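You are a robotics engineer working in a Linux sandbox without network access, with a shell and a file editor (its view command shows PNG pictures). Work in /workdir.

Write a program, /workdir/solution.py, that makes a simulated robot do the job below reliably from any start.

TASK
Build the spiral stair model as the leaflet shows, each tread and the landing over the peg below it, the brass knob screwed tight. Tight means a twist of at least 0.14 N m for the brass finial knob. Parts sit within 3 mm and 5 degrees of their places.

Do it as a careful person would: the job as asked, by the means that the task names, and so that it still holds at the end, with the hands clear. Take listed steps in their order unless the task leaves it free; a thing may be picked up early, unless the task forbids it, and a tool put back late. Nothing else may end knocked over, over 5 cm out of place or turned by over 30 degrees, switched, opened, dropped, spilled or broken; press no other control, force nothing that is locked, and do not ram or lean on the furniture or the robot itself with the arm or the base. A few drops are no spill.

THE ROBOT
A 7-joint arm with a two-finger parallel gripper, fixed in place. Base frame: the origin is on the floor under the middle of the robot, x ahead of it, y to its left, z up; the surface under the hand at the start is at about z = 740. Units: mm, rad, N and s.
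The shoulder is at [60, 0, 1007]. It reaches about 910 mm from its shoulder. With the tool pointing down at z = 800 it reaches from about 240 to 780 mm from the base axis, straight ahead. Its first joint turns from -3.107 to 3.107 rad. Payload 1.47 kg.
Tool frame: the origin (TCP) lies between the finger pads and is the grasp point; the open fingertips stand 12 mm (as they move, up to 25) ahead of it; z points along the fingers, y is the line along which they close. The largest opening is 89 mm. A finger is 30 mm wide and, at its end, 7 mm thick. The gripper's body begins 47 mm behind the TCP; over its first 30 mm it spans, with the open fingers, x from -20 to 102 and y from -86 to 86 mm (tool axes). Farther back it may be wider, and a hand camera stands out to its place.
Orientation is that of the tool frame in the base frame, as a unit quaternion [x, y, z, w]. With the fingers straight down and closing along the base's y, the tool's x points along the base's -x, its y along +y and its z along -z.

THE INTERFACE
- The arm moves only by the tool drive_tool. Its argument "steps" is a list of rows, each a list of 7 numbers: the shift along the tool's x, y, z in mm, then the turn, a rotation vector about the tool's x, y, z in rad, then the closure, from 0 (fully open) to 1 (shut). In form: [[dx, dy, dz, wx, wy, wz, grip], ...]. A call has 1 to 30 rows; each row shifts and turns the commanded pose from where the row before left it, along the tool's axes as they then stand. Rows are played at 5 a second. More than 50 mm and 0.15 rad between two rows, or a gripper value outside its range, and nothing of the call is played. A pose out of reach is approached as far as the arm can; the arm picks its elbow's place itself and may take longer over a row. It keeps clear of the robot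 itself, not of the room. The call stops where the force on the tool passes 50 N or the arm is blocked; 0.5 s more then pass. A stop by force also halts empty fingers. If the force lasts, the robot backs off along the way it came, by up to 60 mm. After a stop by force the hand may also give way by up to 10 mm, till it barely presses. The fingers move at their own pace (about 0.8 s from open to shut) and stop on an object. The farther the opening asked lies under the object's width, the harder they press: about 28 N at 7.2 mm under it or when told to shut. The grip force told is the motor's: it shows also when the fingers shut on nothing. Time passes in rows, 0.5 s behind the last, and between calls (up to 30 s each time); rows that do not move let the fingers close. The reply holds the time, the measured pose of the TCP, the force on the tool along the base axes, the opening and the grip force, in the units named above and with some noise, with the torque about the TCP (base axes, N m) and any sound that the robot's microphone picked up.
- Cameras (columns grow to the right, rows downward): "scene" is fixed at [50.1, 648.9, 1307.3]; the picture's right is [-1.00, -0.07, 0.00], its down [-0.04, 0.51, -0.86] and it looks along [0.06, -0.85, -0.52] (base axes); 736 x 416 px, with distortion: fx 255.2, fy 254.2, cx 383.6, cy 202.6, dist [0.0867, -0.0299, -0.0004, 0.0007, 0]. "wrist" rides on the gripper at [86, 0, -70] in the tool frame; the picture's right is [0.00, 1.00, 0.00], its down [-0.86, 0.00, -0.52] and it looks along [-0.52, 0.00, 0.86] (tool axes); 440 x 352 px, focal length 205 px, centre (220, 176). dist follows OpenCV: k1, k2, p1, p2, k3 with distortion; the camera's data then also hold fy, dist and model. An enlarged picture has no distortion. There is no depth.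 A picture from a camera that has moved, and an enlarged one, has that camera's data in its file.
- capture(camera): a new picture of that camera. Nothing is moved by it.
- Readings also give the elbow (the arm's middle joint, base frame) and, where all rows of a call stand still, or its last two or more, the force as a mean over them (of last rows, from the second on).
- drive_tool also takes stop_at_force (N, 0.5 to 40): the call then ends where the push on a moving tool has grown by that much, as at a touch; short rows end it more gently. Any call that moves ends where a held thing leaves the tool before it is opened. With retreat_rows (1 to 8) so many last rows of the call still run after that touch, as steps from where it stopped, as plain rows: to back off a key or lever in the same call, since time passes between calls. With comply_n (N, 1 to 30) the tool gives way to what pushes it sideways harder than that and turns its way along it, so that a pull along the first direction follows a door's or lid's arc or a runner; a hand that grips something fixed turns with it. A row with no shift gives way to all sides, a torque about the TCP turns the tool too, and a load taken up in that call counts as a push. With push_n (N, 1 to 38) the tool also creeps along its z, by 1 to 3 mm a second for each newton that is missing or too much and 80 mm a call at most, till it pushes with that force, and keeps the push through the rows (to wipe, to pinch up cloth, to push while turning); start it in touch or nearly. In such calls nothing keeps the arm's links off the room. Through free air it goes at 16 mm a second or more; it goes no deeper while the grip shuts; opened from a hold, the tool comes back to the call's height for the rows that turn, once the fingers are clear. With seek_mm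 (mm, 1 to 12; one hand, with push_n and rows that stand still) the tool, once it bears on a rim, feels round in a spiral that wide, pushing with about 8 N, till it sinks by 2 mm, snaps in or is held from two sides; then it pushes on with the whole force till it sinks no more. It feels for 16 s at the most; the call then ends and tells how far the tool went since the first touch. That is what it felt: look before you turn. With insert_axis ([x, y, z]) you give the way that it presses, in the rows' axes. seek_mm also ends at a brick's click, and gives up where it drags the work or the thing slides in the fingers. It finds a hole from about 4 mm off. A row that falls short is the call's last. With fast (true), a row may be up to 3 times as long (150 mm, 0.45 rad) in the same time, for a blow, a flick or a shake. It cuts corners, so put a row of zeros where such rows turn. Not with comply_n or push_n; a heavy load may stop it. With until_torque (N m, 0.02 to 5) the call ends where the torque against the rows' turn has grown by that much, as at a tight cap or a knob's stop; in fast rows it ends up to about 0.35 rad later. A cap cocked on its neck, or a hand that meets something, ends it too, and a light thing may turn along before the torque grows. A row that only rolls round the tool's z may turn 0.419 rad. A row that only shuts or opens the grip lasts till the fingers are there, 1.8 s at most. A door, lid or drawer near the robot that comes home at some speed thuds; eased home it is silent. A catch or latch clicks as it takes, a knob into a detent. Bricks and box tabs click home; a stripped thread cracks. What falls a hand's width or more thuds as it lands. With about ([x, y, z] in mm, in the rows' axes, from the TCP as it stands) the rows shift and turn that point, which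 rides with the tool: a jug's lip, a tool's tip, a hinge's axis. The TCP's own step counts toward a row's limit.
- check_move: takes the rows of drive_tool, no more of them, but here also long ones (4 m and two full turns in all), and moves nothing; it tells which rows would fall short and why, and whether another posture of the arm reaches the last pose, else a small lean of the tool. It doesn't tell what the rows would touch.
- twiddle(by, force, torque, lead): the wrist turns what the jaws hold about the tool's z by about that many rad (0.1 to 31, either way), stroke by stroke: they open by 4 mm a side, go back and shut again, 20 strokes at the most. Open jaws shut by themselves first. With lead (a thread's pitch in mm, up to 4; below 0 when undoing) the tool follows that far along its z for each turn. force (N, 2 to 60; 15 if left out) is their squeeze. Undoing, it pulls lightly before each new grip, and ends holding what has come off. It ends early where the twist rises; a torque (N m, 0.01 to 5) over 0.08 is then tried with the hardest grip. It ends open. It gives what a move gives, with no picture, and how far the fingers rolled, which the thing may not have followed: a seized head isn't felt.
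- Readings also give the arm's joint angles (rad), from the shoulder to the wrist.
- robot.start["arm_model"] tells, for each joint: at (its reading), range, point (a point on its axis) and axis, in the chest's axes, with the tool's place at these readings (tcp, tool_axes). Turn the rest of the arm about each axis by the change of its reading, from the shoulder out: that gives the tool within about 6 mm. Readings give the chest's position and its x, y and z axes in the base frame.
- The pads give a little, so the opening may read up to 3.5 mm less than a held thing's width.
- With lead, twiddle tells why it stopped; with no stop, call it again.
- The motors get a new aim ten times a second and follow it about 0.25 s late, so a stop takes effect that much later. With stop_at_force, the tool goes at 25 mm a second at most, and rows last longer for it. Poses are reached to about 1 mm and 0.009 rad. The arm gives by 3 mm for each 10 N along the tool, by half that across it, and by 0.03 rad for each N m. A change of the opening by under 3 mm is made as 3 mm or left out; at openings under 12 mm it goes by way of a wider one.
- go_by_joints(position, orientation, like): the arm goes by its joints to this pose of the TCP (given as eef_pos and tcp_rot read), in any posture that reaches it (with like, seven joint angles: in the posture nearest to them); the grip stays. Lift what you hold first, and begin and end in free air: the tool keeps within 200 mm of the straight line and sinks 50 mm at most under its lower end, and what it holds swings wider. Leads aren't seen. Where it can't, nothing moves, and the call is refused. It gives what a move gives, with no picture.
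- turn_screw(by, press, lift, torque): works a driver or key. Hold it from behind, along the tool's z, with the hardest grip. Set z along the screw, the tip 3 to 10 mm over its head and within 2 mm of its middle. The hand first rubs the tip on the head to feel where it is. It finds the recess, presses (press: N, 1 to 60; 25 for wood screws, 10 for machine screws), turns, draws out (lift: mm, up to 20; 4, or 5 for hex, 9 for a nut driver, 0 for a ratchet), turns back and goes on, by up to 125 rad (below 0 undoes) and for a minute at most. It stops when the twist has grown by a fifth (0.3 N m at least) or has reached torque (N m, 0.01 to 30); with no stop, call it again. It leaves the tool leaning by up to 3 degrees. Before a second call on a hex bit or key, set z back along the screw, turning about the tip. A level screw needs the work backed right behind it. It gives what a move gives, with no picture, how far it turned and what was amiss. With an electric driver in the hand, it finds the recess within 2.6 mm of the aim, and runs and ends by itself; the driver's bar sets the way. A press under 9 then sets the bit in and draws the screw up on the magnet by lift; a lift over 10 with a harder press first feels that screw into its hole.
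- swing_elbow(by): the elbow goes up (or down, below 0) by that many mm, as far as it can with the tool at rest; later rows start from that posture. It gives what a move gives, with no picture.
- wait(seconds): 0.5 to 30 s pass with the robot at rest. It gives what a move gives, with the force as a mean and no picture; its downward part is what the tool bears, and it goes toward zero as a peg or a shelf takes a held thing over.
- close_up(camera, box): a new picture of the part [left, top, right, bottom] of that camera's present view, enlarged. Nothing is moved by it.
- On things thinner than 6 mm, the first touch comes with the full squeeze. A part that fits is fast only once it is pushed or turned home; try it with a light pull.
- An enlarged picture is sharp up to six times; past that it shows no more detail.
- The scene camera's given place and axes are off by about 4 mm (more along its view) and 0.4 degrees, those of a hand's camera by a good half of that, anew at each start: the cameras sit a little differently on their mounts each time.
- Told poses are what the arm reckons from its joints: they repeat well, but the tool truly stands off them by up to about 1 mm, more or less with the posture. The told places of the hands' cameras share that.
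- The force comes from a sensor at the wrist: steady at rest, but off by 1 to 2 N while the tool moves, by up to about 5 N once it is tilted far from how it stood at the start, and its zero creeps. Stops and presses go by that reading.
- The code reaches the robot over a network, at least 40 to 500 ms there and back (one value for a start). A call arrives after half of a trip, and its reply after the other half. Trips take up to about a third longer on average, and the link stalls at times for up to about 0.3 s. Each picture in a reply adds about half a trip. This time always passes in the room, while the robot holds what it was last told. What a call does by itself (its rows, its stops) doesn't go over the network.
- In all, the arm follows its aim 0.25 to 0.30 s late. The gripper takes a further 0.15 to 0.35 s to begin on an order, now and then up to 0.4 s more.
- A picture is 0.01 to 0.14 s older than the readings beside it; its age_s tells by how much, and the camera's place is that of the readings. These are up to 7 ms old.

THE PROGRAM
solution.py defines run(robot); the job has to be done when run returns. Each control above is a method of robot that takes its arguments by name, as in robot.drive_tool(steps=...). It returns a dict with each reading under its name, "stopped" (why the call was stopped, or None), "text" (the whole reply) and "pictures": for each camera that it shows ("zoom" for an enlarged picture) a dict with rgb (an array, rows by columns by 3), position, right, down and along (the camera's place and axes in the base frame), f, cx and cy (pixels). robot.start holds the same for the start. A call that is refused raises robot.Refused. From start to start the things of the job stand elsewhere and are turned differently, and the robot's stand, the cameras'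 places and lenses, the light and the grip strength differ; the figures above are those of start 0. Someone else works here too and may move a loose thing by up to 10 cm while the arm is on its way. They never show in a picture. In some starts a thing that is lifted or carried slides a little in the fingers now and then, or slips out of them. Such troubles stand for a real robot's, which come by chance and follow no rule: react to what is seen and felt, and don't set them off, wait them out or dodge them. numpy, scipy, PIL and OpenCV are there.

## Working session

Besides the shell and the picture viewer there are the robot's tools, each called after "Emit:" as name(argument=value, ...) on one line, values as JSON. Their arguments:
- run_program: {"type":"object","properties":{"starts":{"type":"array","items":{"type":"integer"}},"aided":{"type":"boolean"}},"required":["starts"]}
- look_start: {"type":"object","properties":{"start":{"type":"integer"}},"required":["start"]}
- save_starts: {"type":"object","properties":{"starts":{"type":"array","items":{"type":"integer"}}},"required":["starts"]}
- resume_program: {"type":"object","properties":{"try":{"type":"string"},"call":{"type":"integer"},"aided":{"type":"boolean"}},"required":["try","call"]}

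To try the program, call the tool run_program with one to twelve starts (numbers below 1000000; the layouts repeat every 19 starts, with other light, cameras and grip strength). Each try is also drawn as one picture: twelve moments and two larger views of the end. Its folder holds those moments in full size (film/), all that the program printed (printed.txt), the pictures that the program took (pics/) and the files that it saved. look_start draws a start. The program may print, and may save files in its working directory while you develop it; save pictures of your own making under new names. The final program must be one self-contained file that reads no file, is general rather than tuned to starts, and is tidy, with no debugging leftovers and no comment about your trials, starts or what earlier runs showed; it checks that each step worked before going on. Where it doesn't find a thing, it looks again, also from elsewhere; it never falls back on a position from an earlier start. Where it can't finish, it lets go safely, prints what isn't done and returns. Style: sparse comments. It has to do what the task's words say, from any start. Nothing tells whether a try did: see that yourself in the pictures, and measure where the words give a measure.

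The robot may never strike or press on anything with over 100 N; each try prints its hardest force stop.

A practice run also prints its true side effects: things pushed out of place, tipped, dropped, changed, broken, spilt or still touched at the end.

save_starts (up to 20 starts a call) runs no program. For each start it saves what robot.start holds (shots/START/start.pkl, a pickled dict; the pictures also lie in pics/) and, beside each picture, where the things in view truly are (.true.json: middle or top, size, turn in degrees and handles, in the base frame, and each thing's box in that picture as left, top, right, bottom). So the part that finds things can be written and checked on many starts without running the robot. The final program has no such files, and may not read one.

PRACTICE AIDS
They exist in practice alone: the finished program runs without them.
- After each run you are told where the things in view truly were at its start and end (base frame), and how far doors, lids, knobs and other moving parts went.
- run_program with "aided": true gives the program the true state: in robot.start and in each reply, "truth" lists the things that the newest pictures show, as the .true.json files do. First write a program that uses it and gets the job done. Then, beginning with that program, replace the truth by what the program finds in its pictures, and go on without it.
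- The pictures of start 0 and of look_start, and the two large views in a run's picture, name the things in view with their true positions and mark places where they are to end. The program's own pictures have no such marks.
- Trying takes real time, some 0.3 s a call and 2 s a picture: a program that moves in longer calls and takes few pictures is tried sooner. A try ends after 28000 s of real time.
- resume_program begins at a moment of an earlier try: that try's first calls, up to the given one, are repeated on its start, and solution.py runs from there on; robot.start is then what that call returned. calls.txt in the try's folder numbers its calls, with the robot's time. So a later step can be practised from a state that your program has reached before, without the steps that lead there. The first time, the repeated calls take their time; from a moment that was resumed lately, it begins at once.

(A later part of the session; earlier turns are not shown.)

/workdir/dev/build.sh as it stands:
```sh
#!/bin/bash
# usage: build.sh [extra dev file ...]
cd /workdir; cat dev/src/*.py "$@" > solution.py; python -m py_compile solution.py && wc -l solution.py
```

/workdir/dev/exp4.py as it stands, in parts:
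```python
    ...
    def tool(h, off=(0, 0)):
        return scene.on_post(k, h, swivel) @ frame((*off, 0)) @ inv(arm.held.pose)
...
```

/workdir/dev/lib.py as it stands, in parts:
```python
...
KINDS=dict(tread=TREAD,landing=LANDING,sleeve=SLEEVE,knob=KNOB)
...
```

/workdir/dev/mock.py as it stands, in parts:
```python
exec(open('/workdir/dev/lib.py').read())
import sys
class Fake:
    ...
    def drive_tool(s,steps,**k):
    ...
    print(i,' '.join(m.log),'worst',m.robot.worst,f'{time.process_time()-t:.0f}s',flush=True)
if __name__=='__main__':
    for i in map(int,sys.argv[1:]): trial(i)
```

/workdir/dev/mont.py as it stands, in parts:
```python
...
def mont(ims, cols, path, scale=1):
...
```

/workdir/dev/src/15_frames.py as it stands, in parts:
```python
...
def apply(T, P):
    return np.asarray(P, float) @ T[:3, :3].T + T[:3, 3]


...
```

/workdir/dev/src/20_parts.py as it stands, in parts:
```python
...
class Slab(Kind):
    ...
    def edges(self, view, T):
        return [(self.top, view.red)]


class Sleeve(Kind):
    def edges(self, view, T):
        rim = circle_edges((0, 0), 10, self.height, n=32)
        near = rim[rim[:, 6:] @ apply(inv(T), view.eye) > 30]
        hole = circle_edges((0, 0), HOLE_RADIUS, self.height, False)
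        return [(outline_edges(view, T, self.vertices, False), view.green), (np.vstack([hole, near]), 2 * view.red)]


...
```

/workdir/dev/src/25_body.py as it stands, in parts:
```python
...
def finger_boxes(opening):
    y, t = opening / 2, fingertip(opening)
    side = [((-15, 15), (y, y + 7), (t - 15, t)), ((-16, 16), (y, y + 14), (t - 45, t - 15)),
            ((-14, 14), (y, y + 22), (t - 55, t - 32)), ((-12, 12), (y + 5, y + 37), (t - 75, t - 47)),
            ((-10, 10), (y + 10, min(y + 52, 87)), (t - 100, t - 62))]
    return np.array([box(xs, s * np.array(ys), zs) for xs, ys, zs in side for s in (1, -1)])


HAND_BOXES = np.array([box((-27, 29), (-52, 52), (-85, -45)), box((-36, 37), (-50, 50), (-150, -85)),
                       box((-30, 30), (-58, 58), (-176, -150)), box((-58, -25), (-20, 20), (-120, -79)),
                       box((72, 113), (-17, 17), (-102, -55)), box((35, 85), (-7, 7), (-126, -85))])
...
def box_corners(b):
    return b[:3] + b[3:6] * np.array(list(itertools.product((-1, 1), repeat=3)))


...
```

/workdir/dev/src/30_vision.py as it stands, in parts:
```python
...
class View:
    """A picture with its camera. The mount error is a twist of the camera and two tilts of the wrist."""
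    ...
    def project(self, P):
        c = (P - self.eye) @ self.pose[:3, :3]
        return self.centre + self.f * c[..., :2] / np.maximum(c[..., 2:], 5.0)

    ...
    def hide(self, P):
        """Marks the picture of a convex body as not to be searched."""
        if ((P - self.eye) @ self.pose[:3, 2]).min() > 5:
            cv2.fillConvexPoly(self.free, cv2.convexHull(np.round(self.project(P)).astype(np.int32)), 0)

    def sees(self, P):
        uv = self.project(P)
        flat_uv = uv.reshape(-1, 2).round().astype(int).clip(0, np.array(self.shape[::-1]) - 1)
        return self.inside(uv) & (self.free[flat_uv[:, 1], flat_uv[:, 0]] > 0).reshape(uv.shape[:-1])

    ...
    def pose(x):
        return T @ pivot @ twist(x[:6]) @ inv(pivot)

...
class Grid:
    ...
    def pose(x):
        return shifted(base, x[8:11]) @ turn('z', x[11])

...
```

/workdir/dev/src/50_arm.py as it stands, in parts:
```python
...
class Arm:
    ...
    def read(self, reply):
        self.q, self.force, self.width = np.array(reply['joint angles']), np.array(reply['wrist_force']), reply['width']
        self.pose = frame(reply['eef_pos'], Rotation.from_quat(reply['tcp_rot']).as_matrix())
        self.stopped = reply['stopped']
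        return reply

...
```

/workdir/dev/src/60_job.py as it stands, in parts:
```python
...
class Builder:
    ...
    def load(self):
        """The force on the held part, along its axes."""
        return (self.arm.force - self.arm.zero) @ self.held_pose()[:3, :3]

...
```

View /workdir/pics/m.png

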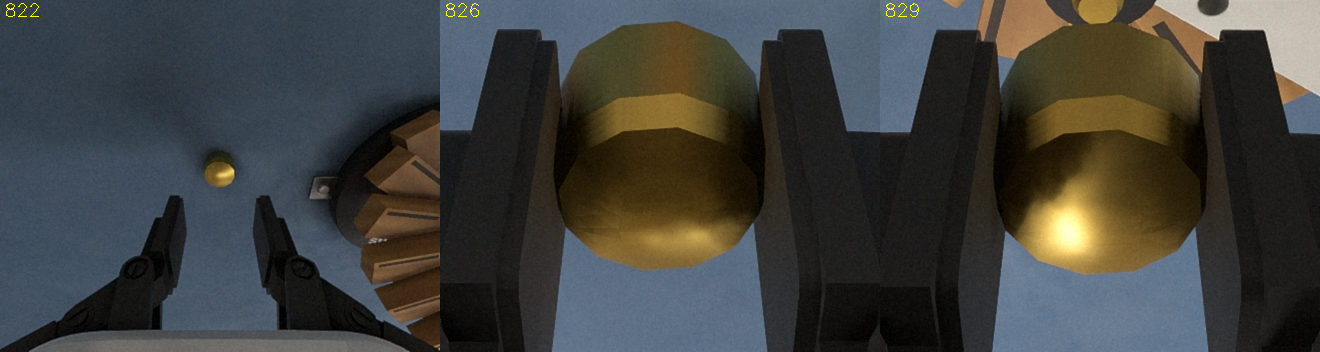

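```bash
cd /workdir; cat > dev/exp7.py <<'EOF'

np.set_printoptions(precision=2, suppress=True, linewidth=170)
def run(robot):
    arm = Arm(robot); arm.opening = 0
    print(robot.start['text'][-420:])
    z0 = arm.pose[2, 3]
    def show(tag, r=None):
        print(tag, arm.pose[:3, 3], round(arm.pose[2, 3] - z0, 2), arm.force, r and r['ft_torque'], arm.width, arm.q[6], arm.stopped)
    show('start')
    for i in range(5):
        r = arm.read(robot.drive_tool(steps=[[0, 0, 0, 0, 0, 0.2, 1]] * 2, push_n=3)); show('roll', r)
    robot.close_up(camera='wrist', box=[150, 150, 290, 262])
    for i in range(4):
        r = arm.read(robot.twiddle(by=20, lead=1.25, torque=0.2)); show('tw', r); print(r['text'][:-330])
        robot.close_up(camera='wrist', box=[150, 150, 290, 262])
        if r['stopped']: break
    print(list(r))
EOF
bash dev/build.sh dev/exp7.py
```

```text
1436 solution.py
```

Emit:
resume_program(try="022_start0", call=772)

```text
start 0: the program ran to its end; ended at 1429 s after 12 calls; force stops 0; side effects: none; picture: runs/026_start0/film.png
truly, at the start (base frame, mm): stair tread middle [539.0, 191.0, 751.0], turned 22.0 degrees; stair tread middle [518.0, -79.0, 751.0], turned 118.0 degrees; stair tread middle [711.0, 226.0, 751.0], turned -124.0 degrees; stair tread middle [454.0, -202.0, 751.0], turned 92.0 degrees; stair tread middle [449.0, 443.0, 751.0], turned -29.0 degrees; stair tread middle [471.0, 39.0, 751.0], turned 125.0 degrees; stair tread middle [470.0, 317.0, 751.0], turned 56.0 degrees; stair tread middle [738.0, -82.0, 751.0], turned 2.0 degrees; stair tread middle [580.0, 413.0, 751.0], turned -14.0 degrees; stair tread middle [715.0, -315.0, 751.0], turned -70.0 degrees; stair tread middle [580.0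, 318.0, 751.0], turned 151.0 degrees; stair tread middle [627.0, -180.0, 751.0], turned 31.0 degrees; stair landing middle [547.0, -407.0, 747.0], turned 24.0 degrees; newel sleeve middle [740.0, 63.0, 754.0], turned -36.0 degrees; brass finial knob middle [687.0, 88.0, 750.0], turned 20.0 degrees
truly, at the end (base frame, mm): stair tread middle [609.0, 83.0, 795.0], turned 83.0 degrees; stair tread middle [622.0, 78.0, 780.0], turned 59.0 degrees; stair tread middle [595.0, 81.0, 810.0], turned 108.0 degrees; stair tread middle [572.0, 48.0, 854.0], turned -177.0 degrees; stair tread middle [610.0, 17.0, 914.0], turned -81.0 degrees; stair tread middle [632.0, 69.0, 765.0], turned 35.0 degrees; stair tread middle [576.0, 34.0, 869.0], turned -152.0 degrees; stair tread middle [585.0, 24.0, 884.0], turned -128.0 degrees; stair tread middle [597.0, 18.0, 899.0], turned -104.0 degrees; stair tread middle [623.0, 22.0, 929.0], turned -57.0 degrees; stair tread middle [574.0, 62.0, 839.0], turned 158.0 degrees; stair tread middle [583.0, 74.0, 824.0], turned 133.0 degrees; stair landing middle [640.0, 42.0, 941.0], turned -34.0 degrees; newel sleeve middle [605.0, 50.0, 963.0], turned 48.0 degrees; brass finial knob middle [605.0, 50.0, 988.0], turned 122.0 degrees
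9
grip_force: 28.0
joint angles: [0.024, 0.243, 0.112, 1.607, -0.094, 1.297, -1.412]
elbow: [181.0, 9.0, 1278.9]
joints allow a turn about the tool's z of: [4.538, -1.745]
chest position: [0.2, 0.1, 1007.1]
chest axes: [[1.0, 0.0, 0.0], [0.0, 1.0, 0.0], [0.0, 0.0, 1.0]]
stopped in row 10: the force on the tool changed by as much as was asked; the commanded pose now lies on the row's line, as far along as the tool got
start [ 604.9   51.5 1013.3] 0.0 [-1.   0.5 -0.3] None 26.9 -1.412 stopped in row 10: the force on the tool changed by as much as was asked; the commanded pose now lies on the row's line, as far along as the tool got
roll [ 605.4   51.5 1013.1] -0.2 [-0.6  0.   2.3] [0.04, 0.09, -0.02] 26.9 -1.025 None
roll [ 606.    51.4 1012.9] -0.4 [1.4 0.1 1.2] [0.12, 0.16, -0.03] 26.5 -0.63 None
roll [ 606.2   51.1 1012.7] -0.6 [ 1.2 -2.1  1.8] [0.29, 0.07, -0.01] 26.5 -0.241 None
roll [ 606.    50.8 1012.7] -0.6 [ 0.4 -2.4  2.2] [0.14, 0.01, -0.02] 26.5 0.159 None
roll [ 606.    50.5 1012.7] -0.6 [ 0.4 -2.4  2.3] [-0.09, -0.08, -0.01] 26.5 0.553 None
tw [ 606.2   50.9 1007.1] -6.2 [-0.4  0.2  0. ] [-0.04, -0.09, -0.04] 39.4 2.796 None
time_s: 1337.8
eef_pos: [606.2, 50.9, 1007.1]
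tcp_rot: [-0.218, 0.975, -0.032, -0.005]
wrist_force: [-0.4, 
tw [ 605.2   50.6 1004. ] -9.3 [-0.3  0.6  0.1] [-0.12, -0.07, -0.05] 40.6 2.625 None
time_s: 1402.8
eef_pos: [605.2, 50.6, 1004.0]
tcp_rot: [-0.299, 0.954, -0.026, -0.01]
wrist_force: [-0.
tw [ 606.1   50.  1004. ] -9.3 [-0.1  0.1  0. ] [-0.04, -0.05, -0.05] 40.2 0.737 the twist at the wrist rose to the torque asked for
time_s: 1428.1
eef_pos: [606.1, 50.0, 1004.0]
tcp_rot: [0.953, -0.302, 0.008, 0.025]
wrist_force: [-0.1, 0.1, 0.0]
mean force: [0.0, 0.12, 0.09]
ft_torque: [-0.04
['stopped', 'text', 'time_s', 'eef_pos', 'tcp_rot', 'wrist_force', 'mean force', 'ft_torque', 'width', 'grip_force', 'joint angles', 'elbow', 'chest position', 'chest axes', 'fingers rolled', 'strokes', 'pictures']
```

```bash
cd /workdir; cat runs/026_start0/calls.txt | tail -14; ls runs/026_start0/pics | tail -6; cat runs/026_start0/printed.txt | tail -30 | cut -c1-200
```

```text
771 1261.2 s wait
772 1263.9 s drive_tool
773 1265.3 s drive_tool
774 1266.6 s drive_tool
775 1267.8 s drive_tool
776 1269.1 s drive_tool
777 1270.5 s drive_tool
778 1270.8 s close_up
779 1337.8 s twiddle
780 1338.1 s close_up
781 1402.8 s twiddle
782 1403.1 s close_up
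783 1428.1 s twiddle
784 1428.4 s close_up
842_zoom.json
842_zoom.png
844_zoom.json
844_zoom.png
847_zoom.json
847_zoom.png
joint angles: [0.024, 0.243, 0.112, 1.607, -0.094, 1.297, -1.412]
elbow: [181.0, 9.0, 1278.9]
joints allow a turn about the tool's z of: [4.538, -1.745]
chest position: [0.2, 0.1, 1007.1]
chest axes: [[1.0, 0.0, 0.0], [0.0, 1.0, 0.0], [0.0, 0.0, 1.0]]
stopped in row 10: the force on the tool changed by as much as was asked; the commanded pose now lies on the row's line, as far along as the tool got
start [ 604.9   51.5 1013.3] 0.0 [-1.   0.5 -0.3] None 26.9 -1.412 stopped in row 10: the force on the tool changed by as much as was asked; the commanded pose now lies on the row's line, as far along
roll [ 605.4   51.5 1013.1] -0.2 [-0.6  0.   2.3] [0.04, 0.09, -0.02] 26.9 -1.025 None
roll [ 606.    51.4 1012.9] -0.4 [1.4 0.1 1.2] [0.12, 0.16, -0.03] 26.5 -0.63 None
roll [ 606.2   51.1 1012.7] -0.6 [ 1.2 -2.1  1.8] [0.29, 0.07, -0.01] 26.5 -0.241 None
roll [ 606.    50.8 1012.7] -0.6 [ 0.4 -2.4  2.2] [0.14, 0.01, -0.02] 26.5 0.159 None
roll [ 606.    50.5 1012.7] -0.6 [ 0.4 -2.4  2.3] [-0.09, -0.08, -0.01] 26.5 0.553 None
tw [ 606.2   50.9 1007.1] -6.2 [-0.4  0.2  0. ] [-0.04, -0.09, -0.04] 39.4 2.796 None
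time_s: 1337.8
eef_pos: [606.2, 50.9, 1007.1]
tcp_rot: [-0.218, 0.975, -0.032, -0.005]
wrist_force: [-0.4, 
tw [ 605.2   50.6 1004. ] -9.3 [-0.3  0.6  0.1] [-0.12, -0.07, -0.05] 40.6 2.625 None
time_s: 1402.8
eef_pos: [605.2, 50.6, 1004.0]
tcp_rot: [-0.299, 0.954, -0.026, -0.01]
wrist_force: [-0.
tw [ 606.1   50.  1004. ] -9.3 [-0.1  0.1  0. ] [-0.04, -0.05, -0.05] 40.2 0.737 the twist at the wrist rose to the torque asked for
time_s: 1428.1
eef_pos: [606.1, 50.0, 1004.0]
tcp_rot: [0.953, -0.302, 0.008, 0.025]
wrist_force: [-0.1, 0.1, 0.0]
mean force: [0.0, 0.12, 0.09]
ft_torque: [-0.04
['stopped', 'text', 'time_s', 'eef_pos', 'tcp_rot', 'wrist_force', 'mean force', 'ft_torque', 'width', 'grip_force', 'joint angles', 'elbow', 'chest position', 'chest axes', 'fingers rolled', 'strokes
```

View /workdir/runs/026_start0/film.png

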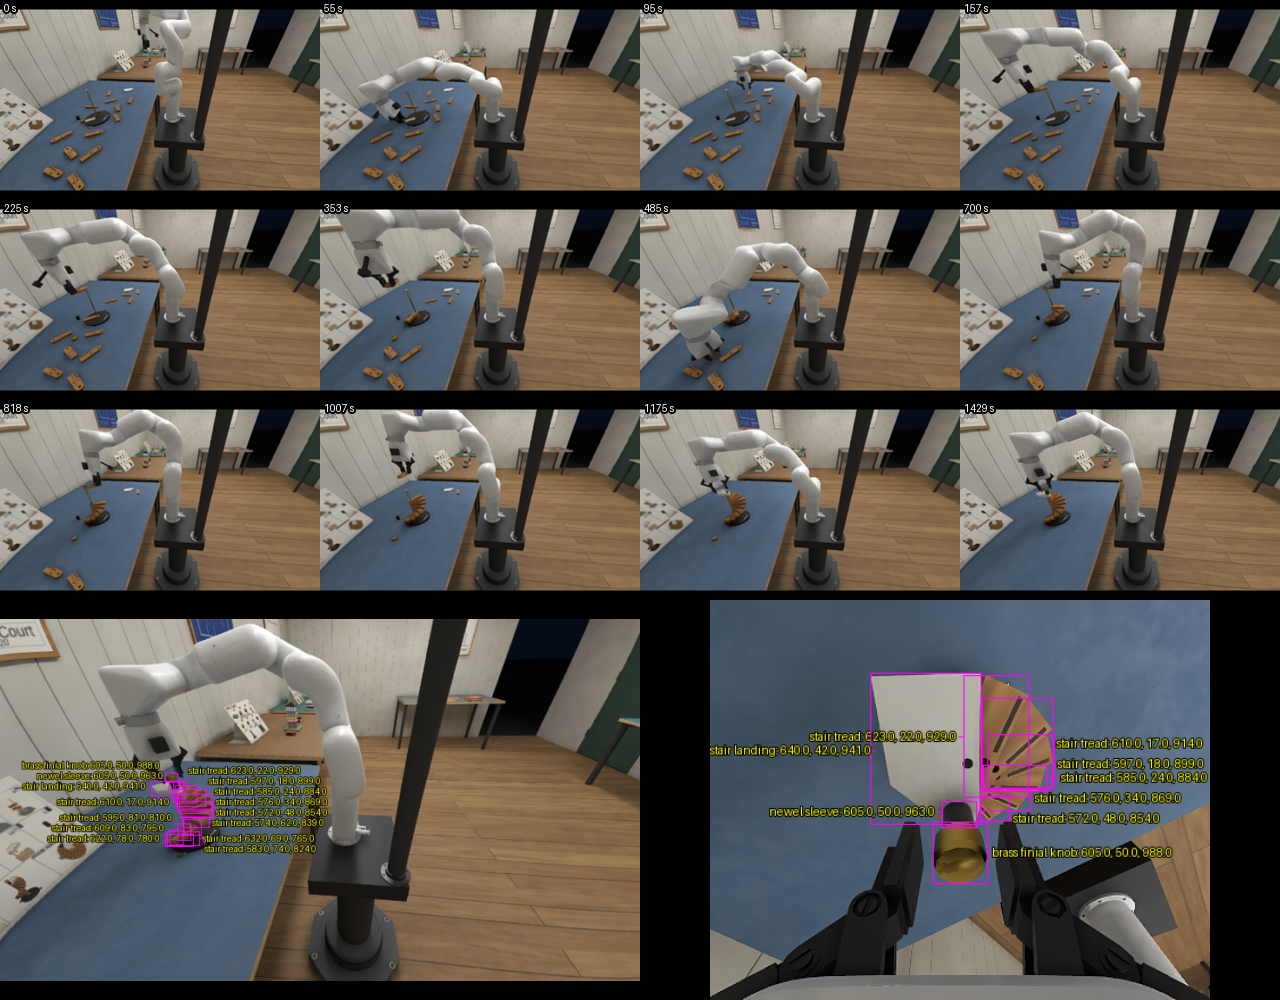

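```bash
cd /workdir; ls runs/022_start0 runs/026_start0 runs/026_start0/film; grep -e seen -e 'peg' -e back runs/022_start0/printed.txt; python - <<'EOF'
import pickle,numpy as np
d=pickle.load(open('runs/022_start0/out.pkl','rb')); b=d['base']; print(b[:3,3], np.degrees(np.arctan2(b[1,0],b[0,0])))
EOF
cat shots/0/pics/*scene*.true.json | head -c 1500
```

```text
runs/022_start0:
calls.txt
film
film.png
out.pkl
pics
printed.txt
solution.py

runs/026_start0:
calls.txt
film
film.png
pics
printed.txt
solution.py

runs/026_start0/film:
00_0s.png
01_55s.png
02_95s.png
03_157s.png
04_225s.png
05_353s.png
06_485s.png
07_700s.png
08_818s.png
09_1007s.png
10_1175s.png
11_1429s.png
    peg 0.0 0.0 1.21 False [ 0.24 -0.18  0.  ]
    back [ 0.44 -0.07 -0.  ]
    seen [0.48 0.23 0.34] [-0.03  0.02 -0.3 ] 0.95
    peg -0.3 0.0 0.8 False [0.21 0.82 0.1 ]
    back [0.37 1.37 0.2 ]
    seen [-0.9  -0.15  0.73] [-3.69  1.89 -0.36] 0.95
    peg 0.9 0.6 0.14 False [ 0.04 -0.4   0.1 ]
    back [ 0.41 -0.96 -0.2 ]
    seen [-0.34  0.06  0.55] [-1.91  2.23  1.02] 0.95
    peg 1.6 0.6 2.15 False [-2.2   1.29  1.5 ]
    back [-1.34  1.44  0.7 ]
    seen [ 0.02 -0.08  0.63] [-0.6   1.75 -0.65] 0.95
    peg -0.6 0.4 0.56 False [-0.42 -0.17  0.6 ]
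    back [-0.28 -0.15  0.3 ]
    seen [ 0.04 -0.29  0.93] [-0.24  2.47  0.35] 0.95
    peg 0.2 0.6 1.0 False [-2.96 -0.01  1.78]
    back [-0.67  0.25  1.9 ]
    seen [0.02 0.57 0.97] [ 0.7   2.56 -0.44] 0.95
    peg -0.9 0.6 0.96 False [-0.21  0.4   1.2 ]
    back [0.61 0.89 0.7 ]
    seen [-0.22  0.04  0.83] [1.05 2.34 0.28] 0.95
    peg -0.3 0.5 1.95 False [-2.41 -2.22  1.09]
    back [-0.41 -2.12  0.81]
    seen [-0.22  0.68  1.35] [0.08 3.06 0.52] 0.95
    peg 0.2 0.7 0.77 False [-0.22 -0.06 -0.2 ]
    back [ 0.07 -0.07  0.  ]
    seen [0.3  0.55 1.02] [1.79 2.46 0.02] 0.94
    peg -0.9 0.5 1.73 False [-0.22  0.03 -0.2 ]
    back [ 0.59 -0.86  0.1 ]
    seen [-0.86  0.38  0.71] [1.86 2.95 0.05] 0.94
    peg -0.9 0.6 1.26 False [ 0.2  -2.33  0.59]
    back [-0.14 -1.19  0.1 ]
    seen [-0.35  0.12  0.85] [1.77 2.66 0.28] 0.94
    peg -0.6 0.5 0.88 False [-0.26  0.15  1.1 ]
    back [-0.1  -0.17  1.  ]
    seen [-0.71  0.15  1.3 ] [-0.1   3.07  0.02] 0.95
    peg -0.2 0.7 0.91 False [-2.55  1.1   1.5 ]
    back [-1.81  0.79  0.99]
    seen [ 2.55 -1.15  4.07] [-1.41  2.27 -1.02] 0.66
    seen [-0.53  0.    1.3 ] [ 0.14  2.77 -1.6 ] 0.78
[605.56525038  49.81041952 754.03812618] 35.95506855614615
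{"time_s": 0.0, "things": [{"name": "stair tread", "centre": [539.0, 191.0, 751.0], "size": [94.0, 28.0, 22.0], "yaw": 22.0, "tilt": 0, "foot_top_z": [740.0, 762.0], "box": [194, 276, 238, 296]}, {"name": "stair tread", "centre": [518.0, -79.0, 751.0], "size": [94.0, 28.0, 22.0], "yaw": 118.0, "tilt": 0, "foot_top_z": [740.0, 762.0], "box": [266, 217, 276, 236]}, {"name": "stair tread", "centre": [711.0, 226.0, 751.0], "size": [94.0, 28.0, 22.0], "yaw": -124.0, "tilt": 0, "foot_top_z": [740.0, 762.0], "box": [117, 278, 168, 309]}, {"name": "stair tread", "centre": [454.0, -202.0, 751.0], "size": [94.0, 28.0, 22.0], "yaw": 92.0, "tilt": 0, "foot_top_z": [740.0, 762.0], "box": [293, 202, 307, 217]}, {"name": "stair tread", "centre": [449.0, 443.0, 751.0], "size": [94.0, 28.0, 22.0], "yaw": -29.0, "tilt": 0, "foot_top_z": [740.0, 762.0], "box": [154, 373, 197, 421]}, {"name": "stair tread", "centre": [471.0, 39.0, 751.0], "size": [94.0, 28.0, 22.0], "yaw": 125.0, "tilt": 0, "foot_top_z": [740.0, 762.0], "box": [261, 239, 277, 261]}, {"name": "stair tread", "centre": [470.0, 317.0, 751.0], "size": [94.0, 28.0, 22.0], "yaw": 56.0, "tilt": 0, "foot_top_z": [740.0, 762.0], "box": [182, 313, 235, 354]}, {"name": "stair tread", "centre": [738.0, -82.0, 751.0], "size": [94.0, 28.0, 22.0], "yaw": 2.0, "tilt": 0, "foot_top_z": [740.0, 762.0], "box": [195, 219, 226, 228]}, {"name": "stair tread", "centre": [580.0, 413.0, 751.0], "size": [94.0, 28.0, 22.0], "yaw": -14.0, "tilt": 0, "foot_t
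```

View /workdir/runs/022_start0/film.png

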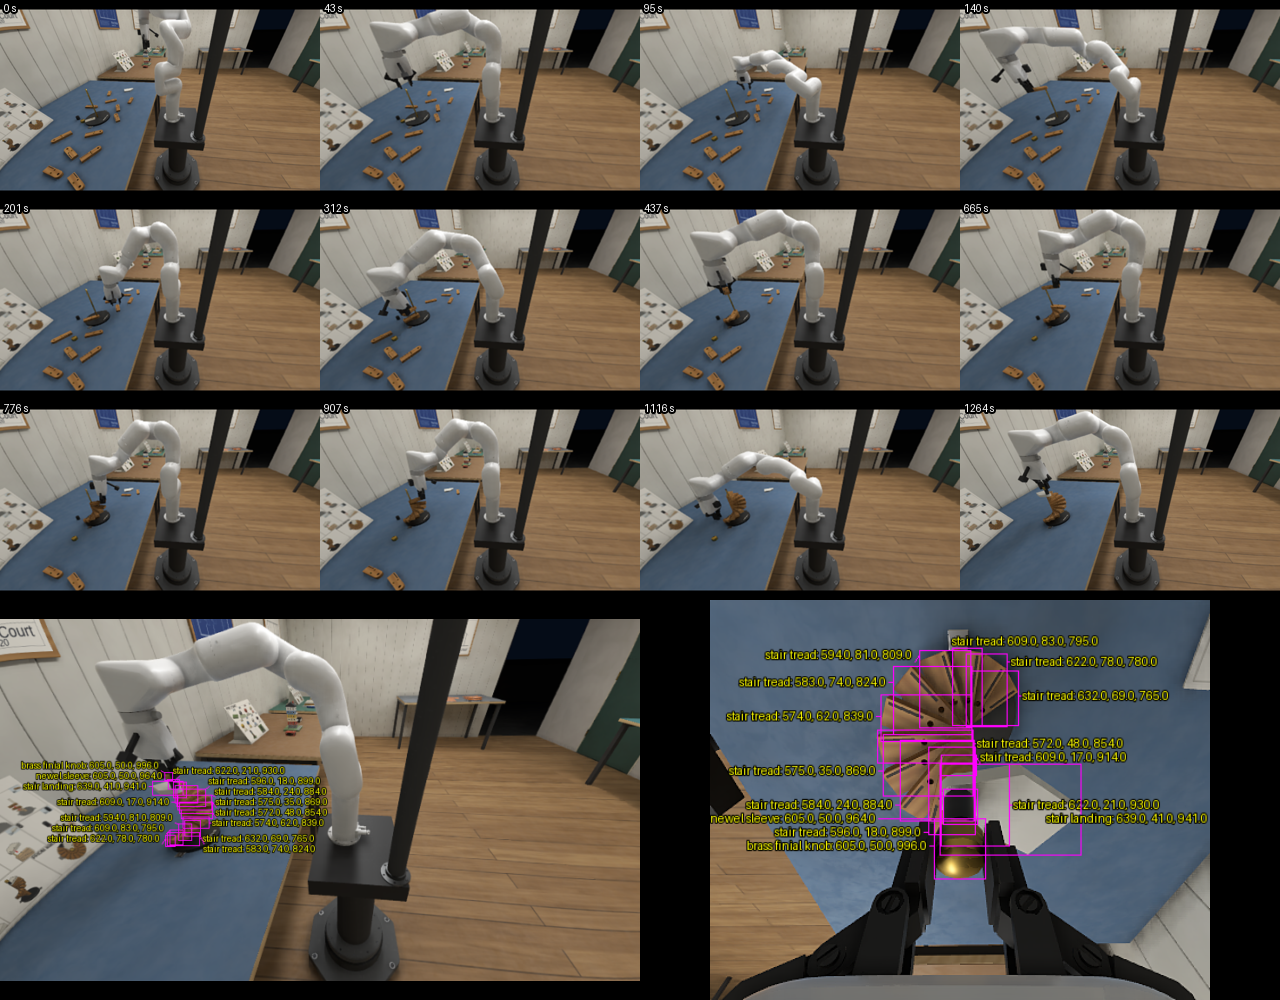

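```bash
cd /workdir; cat dev/lib.py dev/mont.py; tail -12 runs/022_start3/printed.txt; python - <<'EOF'
import pickle,glob
for f in sorted(glob.glob('runs/*/out.pkl')):
    try:
        d=pickle.load(open(f,'rb'))
        if isinstance(d,dict) and 'log' in d: print(f,len(d['log']), list(d['log'][0]) if d['log'] and isinstance(d['log'][0],dict) else '')
    except Exception as e: print(f,'x',repr(e)[:50])
EOF
```

```text
import sys,pickle,json,time,glob;sys.path.insert(0,'/workdir/dev')
for f in sorted(glob.glob('/workdir/dev/src/*.py')): exec(compile(open(f).read(),f,'exec'))
np.set_printoptions(precision=2, suppress=True, linewidth=170)
KINDS=dict(tread=TREAD,landing=LANDING,sleeve=SLEEVE,knob=KNOB)
def true_part(t):
    k=[v for n,v in KINDS.items() if n in t['name']][0]
    return Part(k, flat(*t['centre'][:2],740,np.radians(t['yaw']))@frame(-k.middle*[1,1,0]))
def true_parts(i):
    out=[]
    for c in ('scene','wrist'):
        for t in json.load(open(f'/workdir/shots/{i}/pics/000_{c}.true.json'))['things']:
            if not any(n in t['name'] for n in KINDS): continue
            p=true_part(t)
            if all(np.linalg.norm(p.middle-o.middle)>5 for o in out): out.append(p)
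    return out
def saved(i):
    return pickle.load(open(sorted(glob.glob(f'/workdir/runs/01[123]_start{i}/out.pkl'))[-1],'rb'))
def saved_views(o):
    out=[]
    for pic,w in o['pics']:
        v=View(pic,np.append(o['mount'],[0,0])[:8],o['tint'])
        for b in (*finger_boxes(w), HAND_BOXES[0] - [0, 0, 3, 0, 0, 2, 0]): v.hide(apply(v.tool, box_corners(b + [0, 0, 0, 1, 1, 1, 0])))
        out.append(v)
    return out
def saved_scene(i):
    o=saved(i); S=Scene(np.array(o['camera'])); S.base=o['base']; S.set_open_table(o['margin']>0); S.loose=true_parts(i); return S
import cv2, numpy as np
def mont(ims, cols, path, scale=1):
    ims = [i['rgb'] if isinstance(i, dict) else i for i in ims]
    h = max(i.shape[0] for i in ims); w = max(i.shape[1] for i in ims)
    out = []
    for i in ims:
        if i.ndim == 2: i = np.dstack([i] * 3)
        c = np.zeros((h, w, 3), np.uint8); c[:i.shape[0], :i.shape[1]] = i; out.append(c)
    while len(out) % cols: out.append(out[0] * 0)
    m = np.vstack([np.hstack(out[i:i + cols]) for i in range(0, len(out), cols)])
    if scale != 1: m = cv2.resize(m, None, fx=scale, fy=scale, interpolation=cv2.INTER_AREA if scale < 1 else cv2.INTER_CUBIC)
    cv2.imwrite(path, m[:, :, ::-1])
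def proj(pic, P):
    d = np.asarray(P, float) - pic['position']; z = d @ pic['along']
    return np.stack([pic['cx'] + pic['f'] * (d @ pic['right']) / z, pic['cy'] + pic['f'] * (d @ pic['down']) / z], -1)
def rect(pic, o, ex, ey, xr, yr, s, grid=10):
    xs = np.arange(xr[0], xr[1], 1 / s); ys = np.arange(yr[1], yr[0], -1 / s)
    X, Y = np.meshgrid(xs, ys)
    uv = proj(pic, np.array(o) + X[..., None] * np.array(ex) + Y[..., None] * np.array(ey)).astype(np.float32) - 0.5
    im = cv2.remap(pic['rgb'], uv[..., 0], uv[..., 1], cv2.INTER_CUBIC)
    if grid:
        ov = im.copy()
        for x in range(int(np.ceil(xr[0] / grid)) * grid, int(xr[1]), grid):
            u = int(round((x - xr[0]) * s)); cv2.line(ov, (u, 0), (u, im.shape[0]), (0, 255, 0), 1); cv2.putText(im, str(x), (u + 1, 10), 0, 0.35, (255, 255, 0)); cv2.putText(ov, str(x), (u + 1, 10), 0, 0.35, (255, 255, 0))
        for y in range(int(np.ceil(yr[0] / grid)) * grid, int(yr[1]), grid):
            v = int(round((yr[1] - y) * s)); cv2.line(ov, (0, v), (im.shape[1], v), (0, 255, 0), 1); cv2.putText(im, str(y), (1, v - 1), 0, 0.35, (255, 255, 0)); cv2.putText(ov, str(y), (1, v - 1), 0, 0.35, (255, 255, 0))
        im = cv2.addWeighted(im, 0.75, ov, 0.25, 0)
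    return im
def dirs(deg):
    a = np.radians(deg); return np.array([np.cos(a), np.sin(a), 0]), np.array([-np.sin(a), np.cos(a), 0])
    seen [0.28 0.04 2.29] [0.9  2.9  0.42] 0.93
> pick tread[384.  62.]/73 [4] @373 578s
> fit_on 7 @380 590s
    q 1.0 (0, 0, 0, 0, 0, 0)
  hold change [0.47 0.12 1.02] rot [-0.24  0.34 -0.15] w=28.1
    q 0.62 (10, 0, 4, 0, -0.3, 0)
  hold change [ 3.6  -0.29  1.44] rot [-0.14 -0.75  0.45] w=28.1
    q 0.62 (10, 0, 4, 0, -0.3, 0)
  hold change [-0.55 -0.02 -0.22] rot [-0.08  0.16 -0.05] w=28.1
  ! fit_on: Trouble('the tread cannot go onto the post as it is held')
TROUBLE the tread cannot go onto the post as it is held
built 7
runs/015_start9/out.pkl 14 ['k', 'kind', 'before', 'after', 'pic', 'width']
runs/020_start9/out.pkl 27 ['k', 'kind', 'before', 'after', 'pic', 'width']
runs/021_start0/out.pkl 3 ['k', 'kind', 'before', 'after', 'pic', 'width']
runs/021_start3/out.pkl 15 ['k', 'kind', 'before', 'after', 'pic', 'width']
runs/021_start9/out.pkl 1 ['k', 'kind', 'before', 'after', 'pic', 'width']
runs/022_start0/out.pkl 62 ['k', 'kind', 'before', 'after', 'pic', 'width']
runs/022_start2/out.pkl 22 ['k', 'kind', 'before', 'after', 'pic', 'width']
runs/022_start3/out.pkl 20 ['k', 'kind', 'before', 'after', 'pic', 'width']
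```

```bash
cd /workdir; cat > dev/t_hold.py <<'EOF'
exec(open('/workdir/dev/lib.py').read())
from mont import mont
def hview(d,h):
    v=View(h['pic'],d['mount'],d['tint'])
    for b in (*finger_boxes(h['width']), HAND_BOXES[0] - [0, 0, 3, 0, 0, 2, 0]): v.hide(apply(v.tool, box_corners(b + [0, 0, 0, 1, 1, 1, 0])))
    return v
def draw(v,pic,kind,poses):
    im=cv2.resize(pic['rgb'],None,fx=1.5,fy=1.5,interpolation=cv2.INTER_CUBIC)
    for T,c in zip(poses,((0,255,0),(255,0,255),(0,255,255))):
        for e,_ in kind.edges(v,T):
            P=apply(T,e[:,:3])
            for uv,s in zip(v.project(P),v.sees(P)):
                if s: cv2.circle(im,tuple(((uv+0.5)*1.5).astype(int)),1,c,-1)
    return im
if __name__=='__main__':
    ims=[]
    for r,idx in (('022_start3',(-3,-2)),('022_start0',(-6,-5))):
        d=pickle.load(open(f'/workdir/runs/{r}/out.pkl','rb'))
        for i in idx:
            h=d['log'][i]; v=hview(d,h); print(h['kind'])
            ims.append(draw(v,h['pic'],KINDS[h['kind']],[v.tool@h['before'],v.tool@h['after']]))
    mont(ims,2,'/workdir/pics/m.png')
EOF
python dev/t_hold.py
```

```text
tread
tread
landing
landing
```

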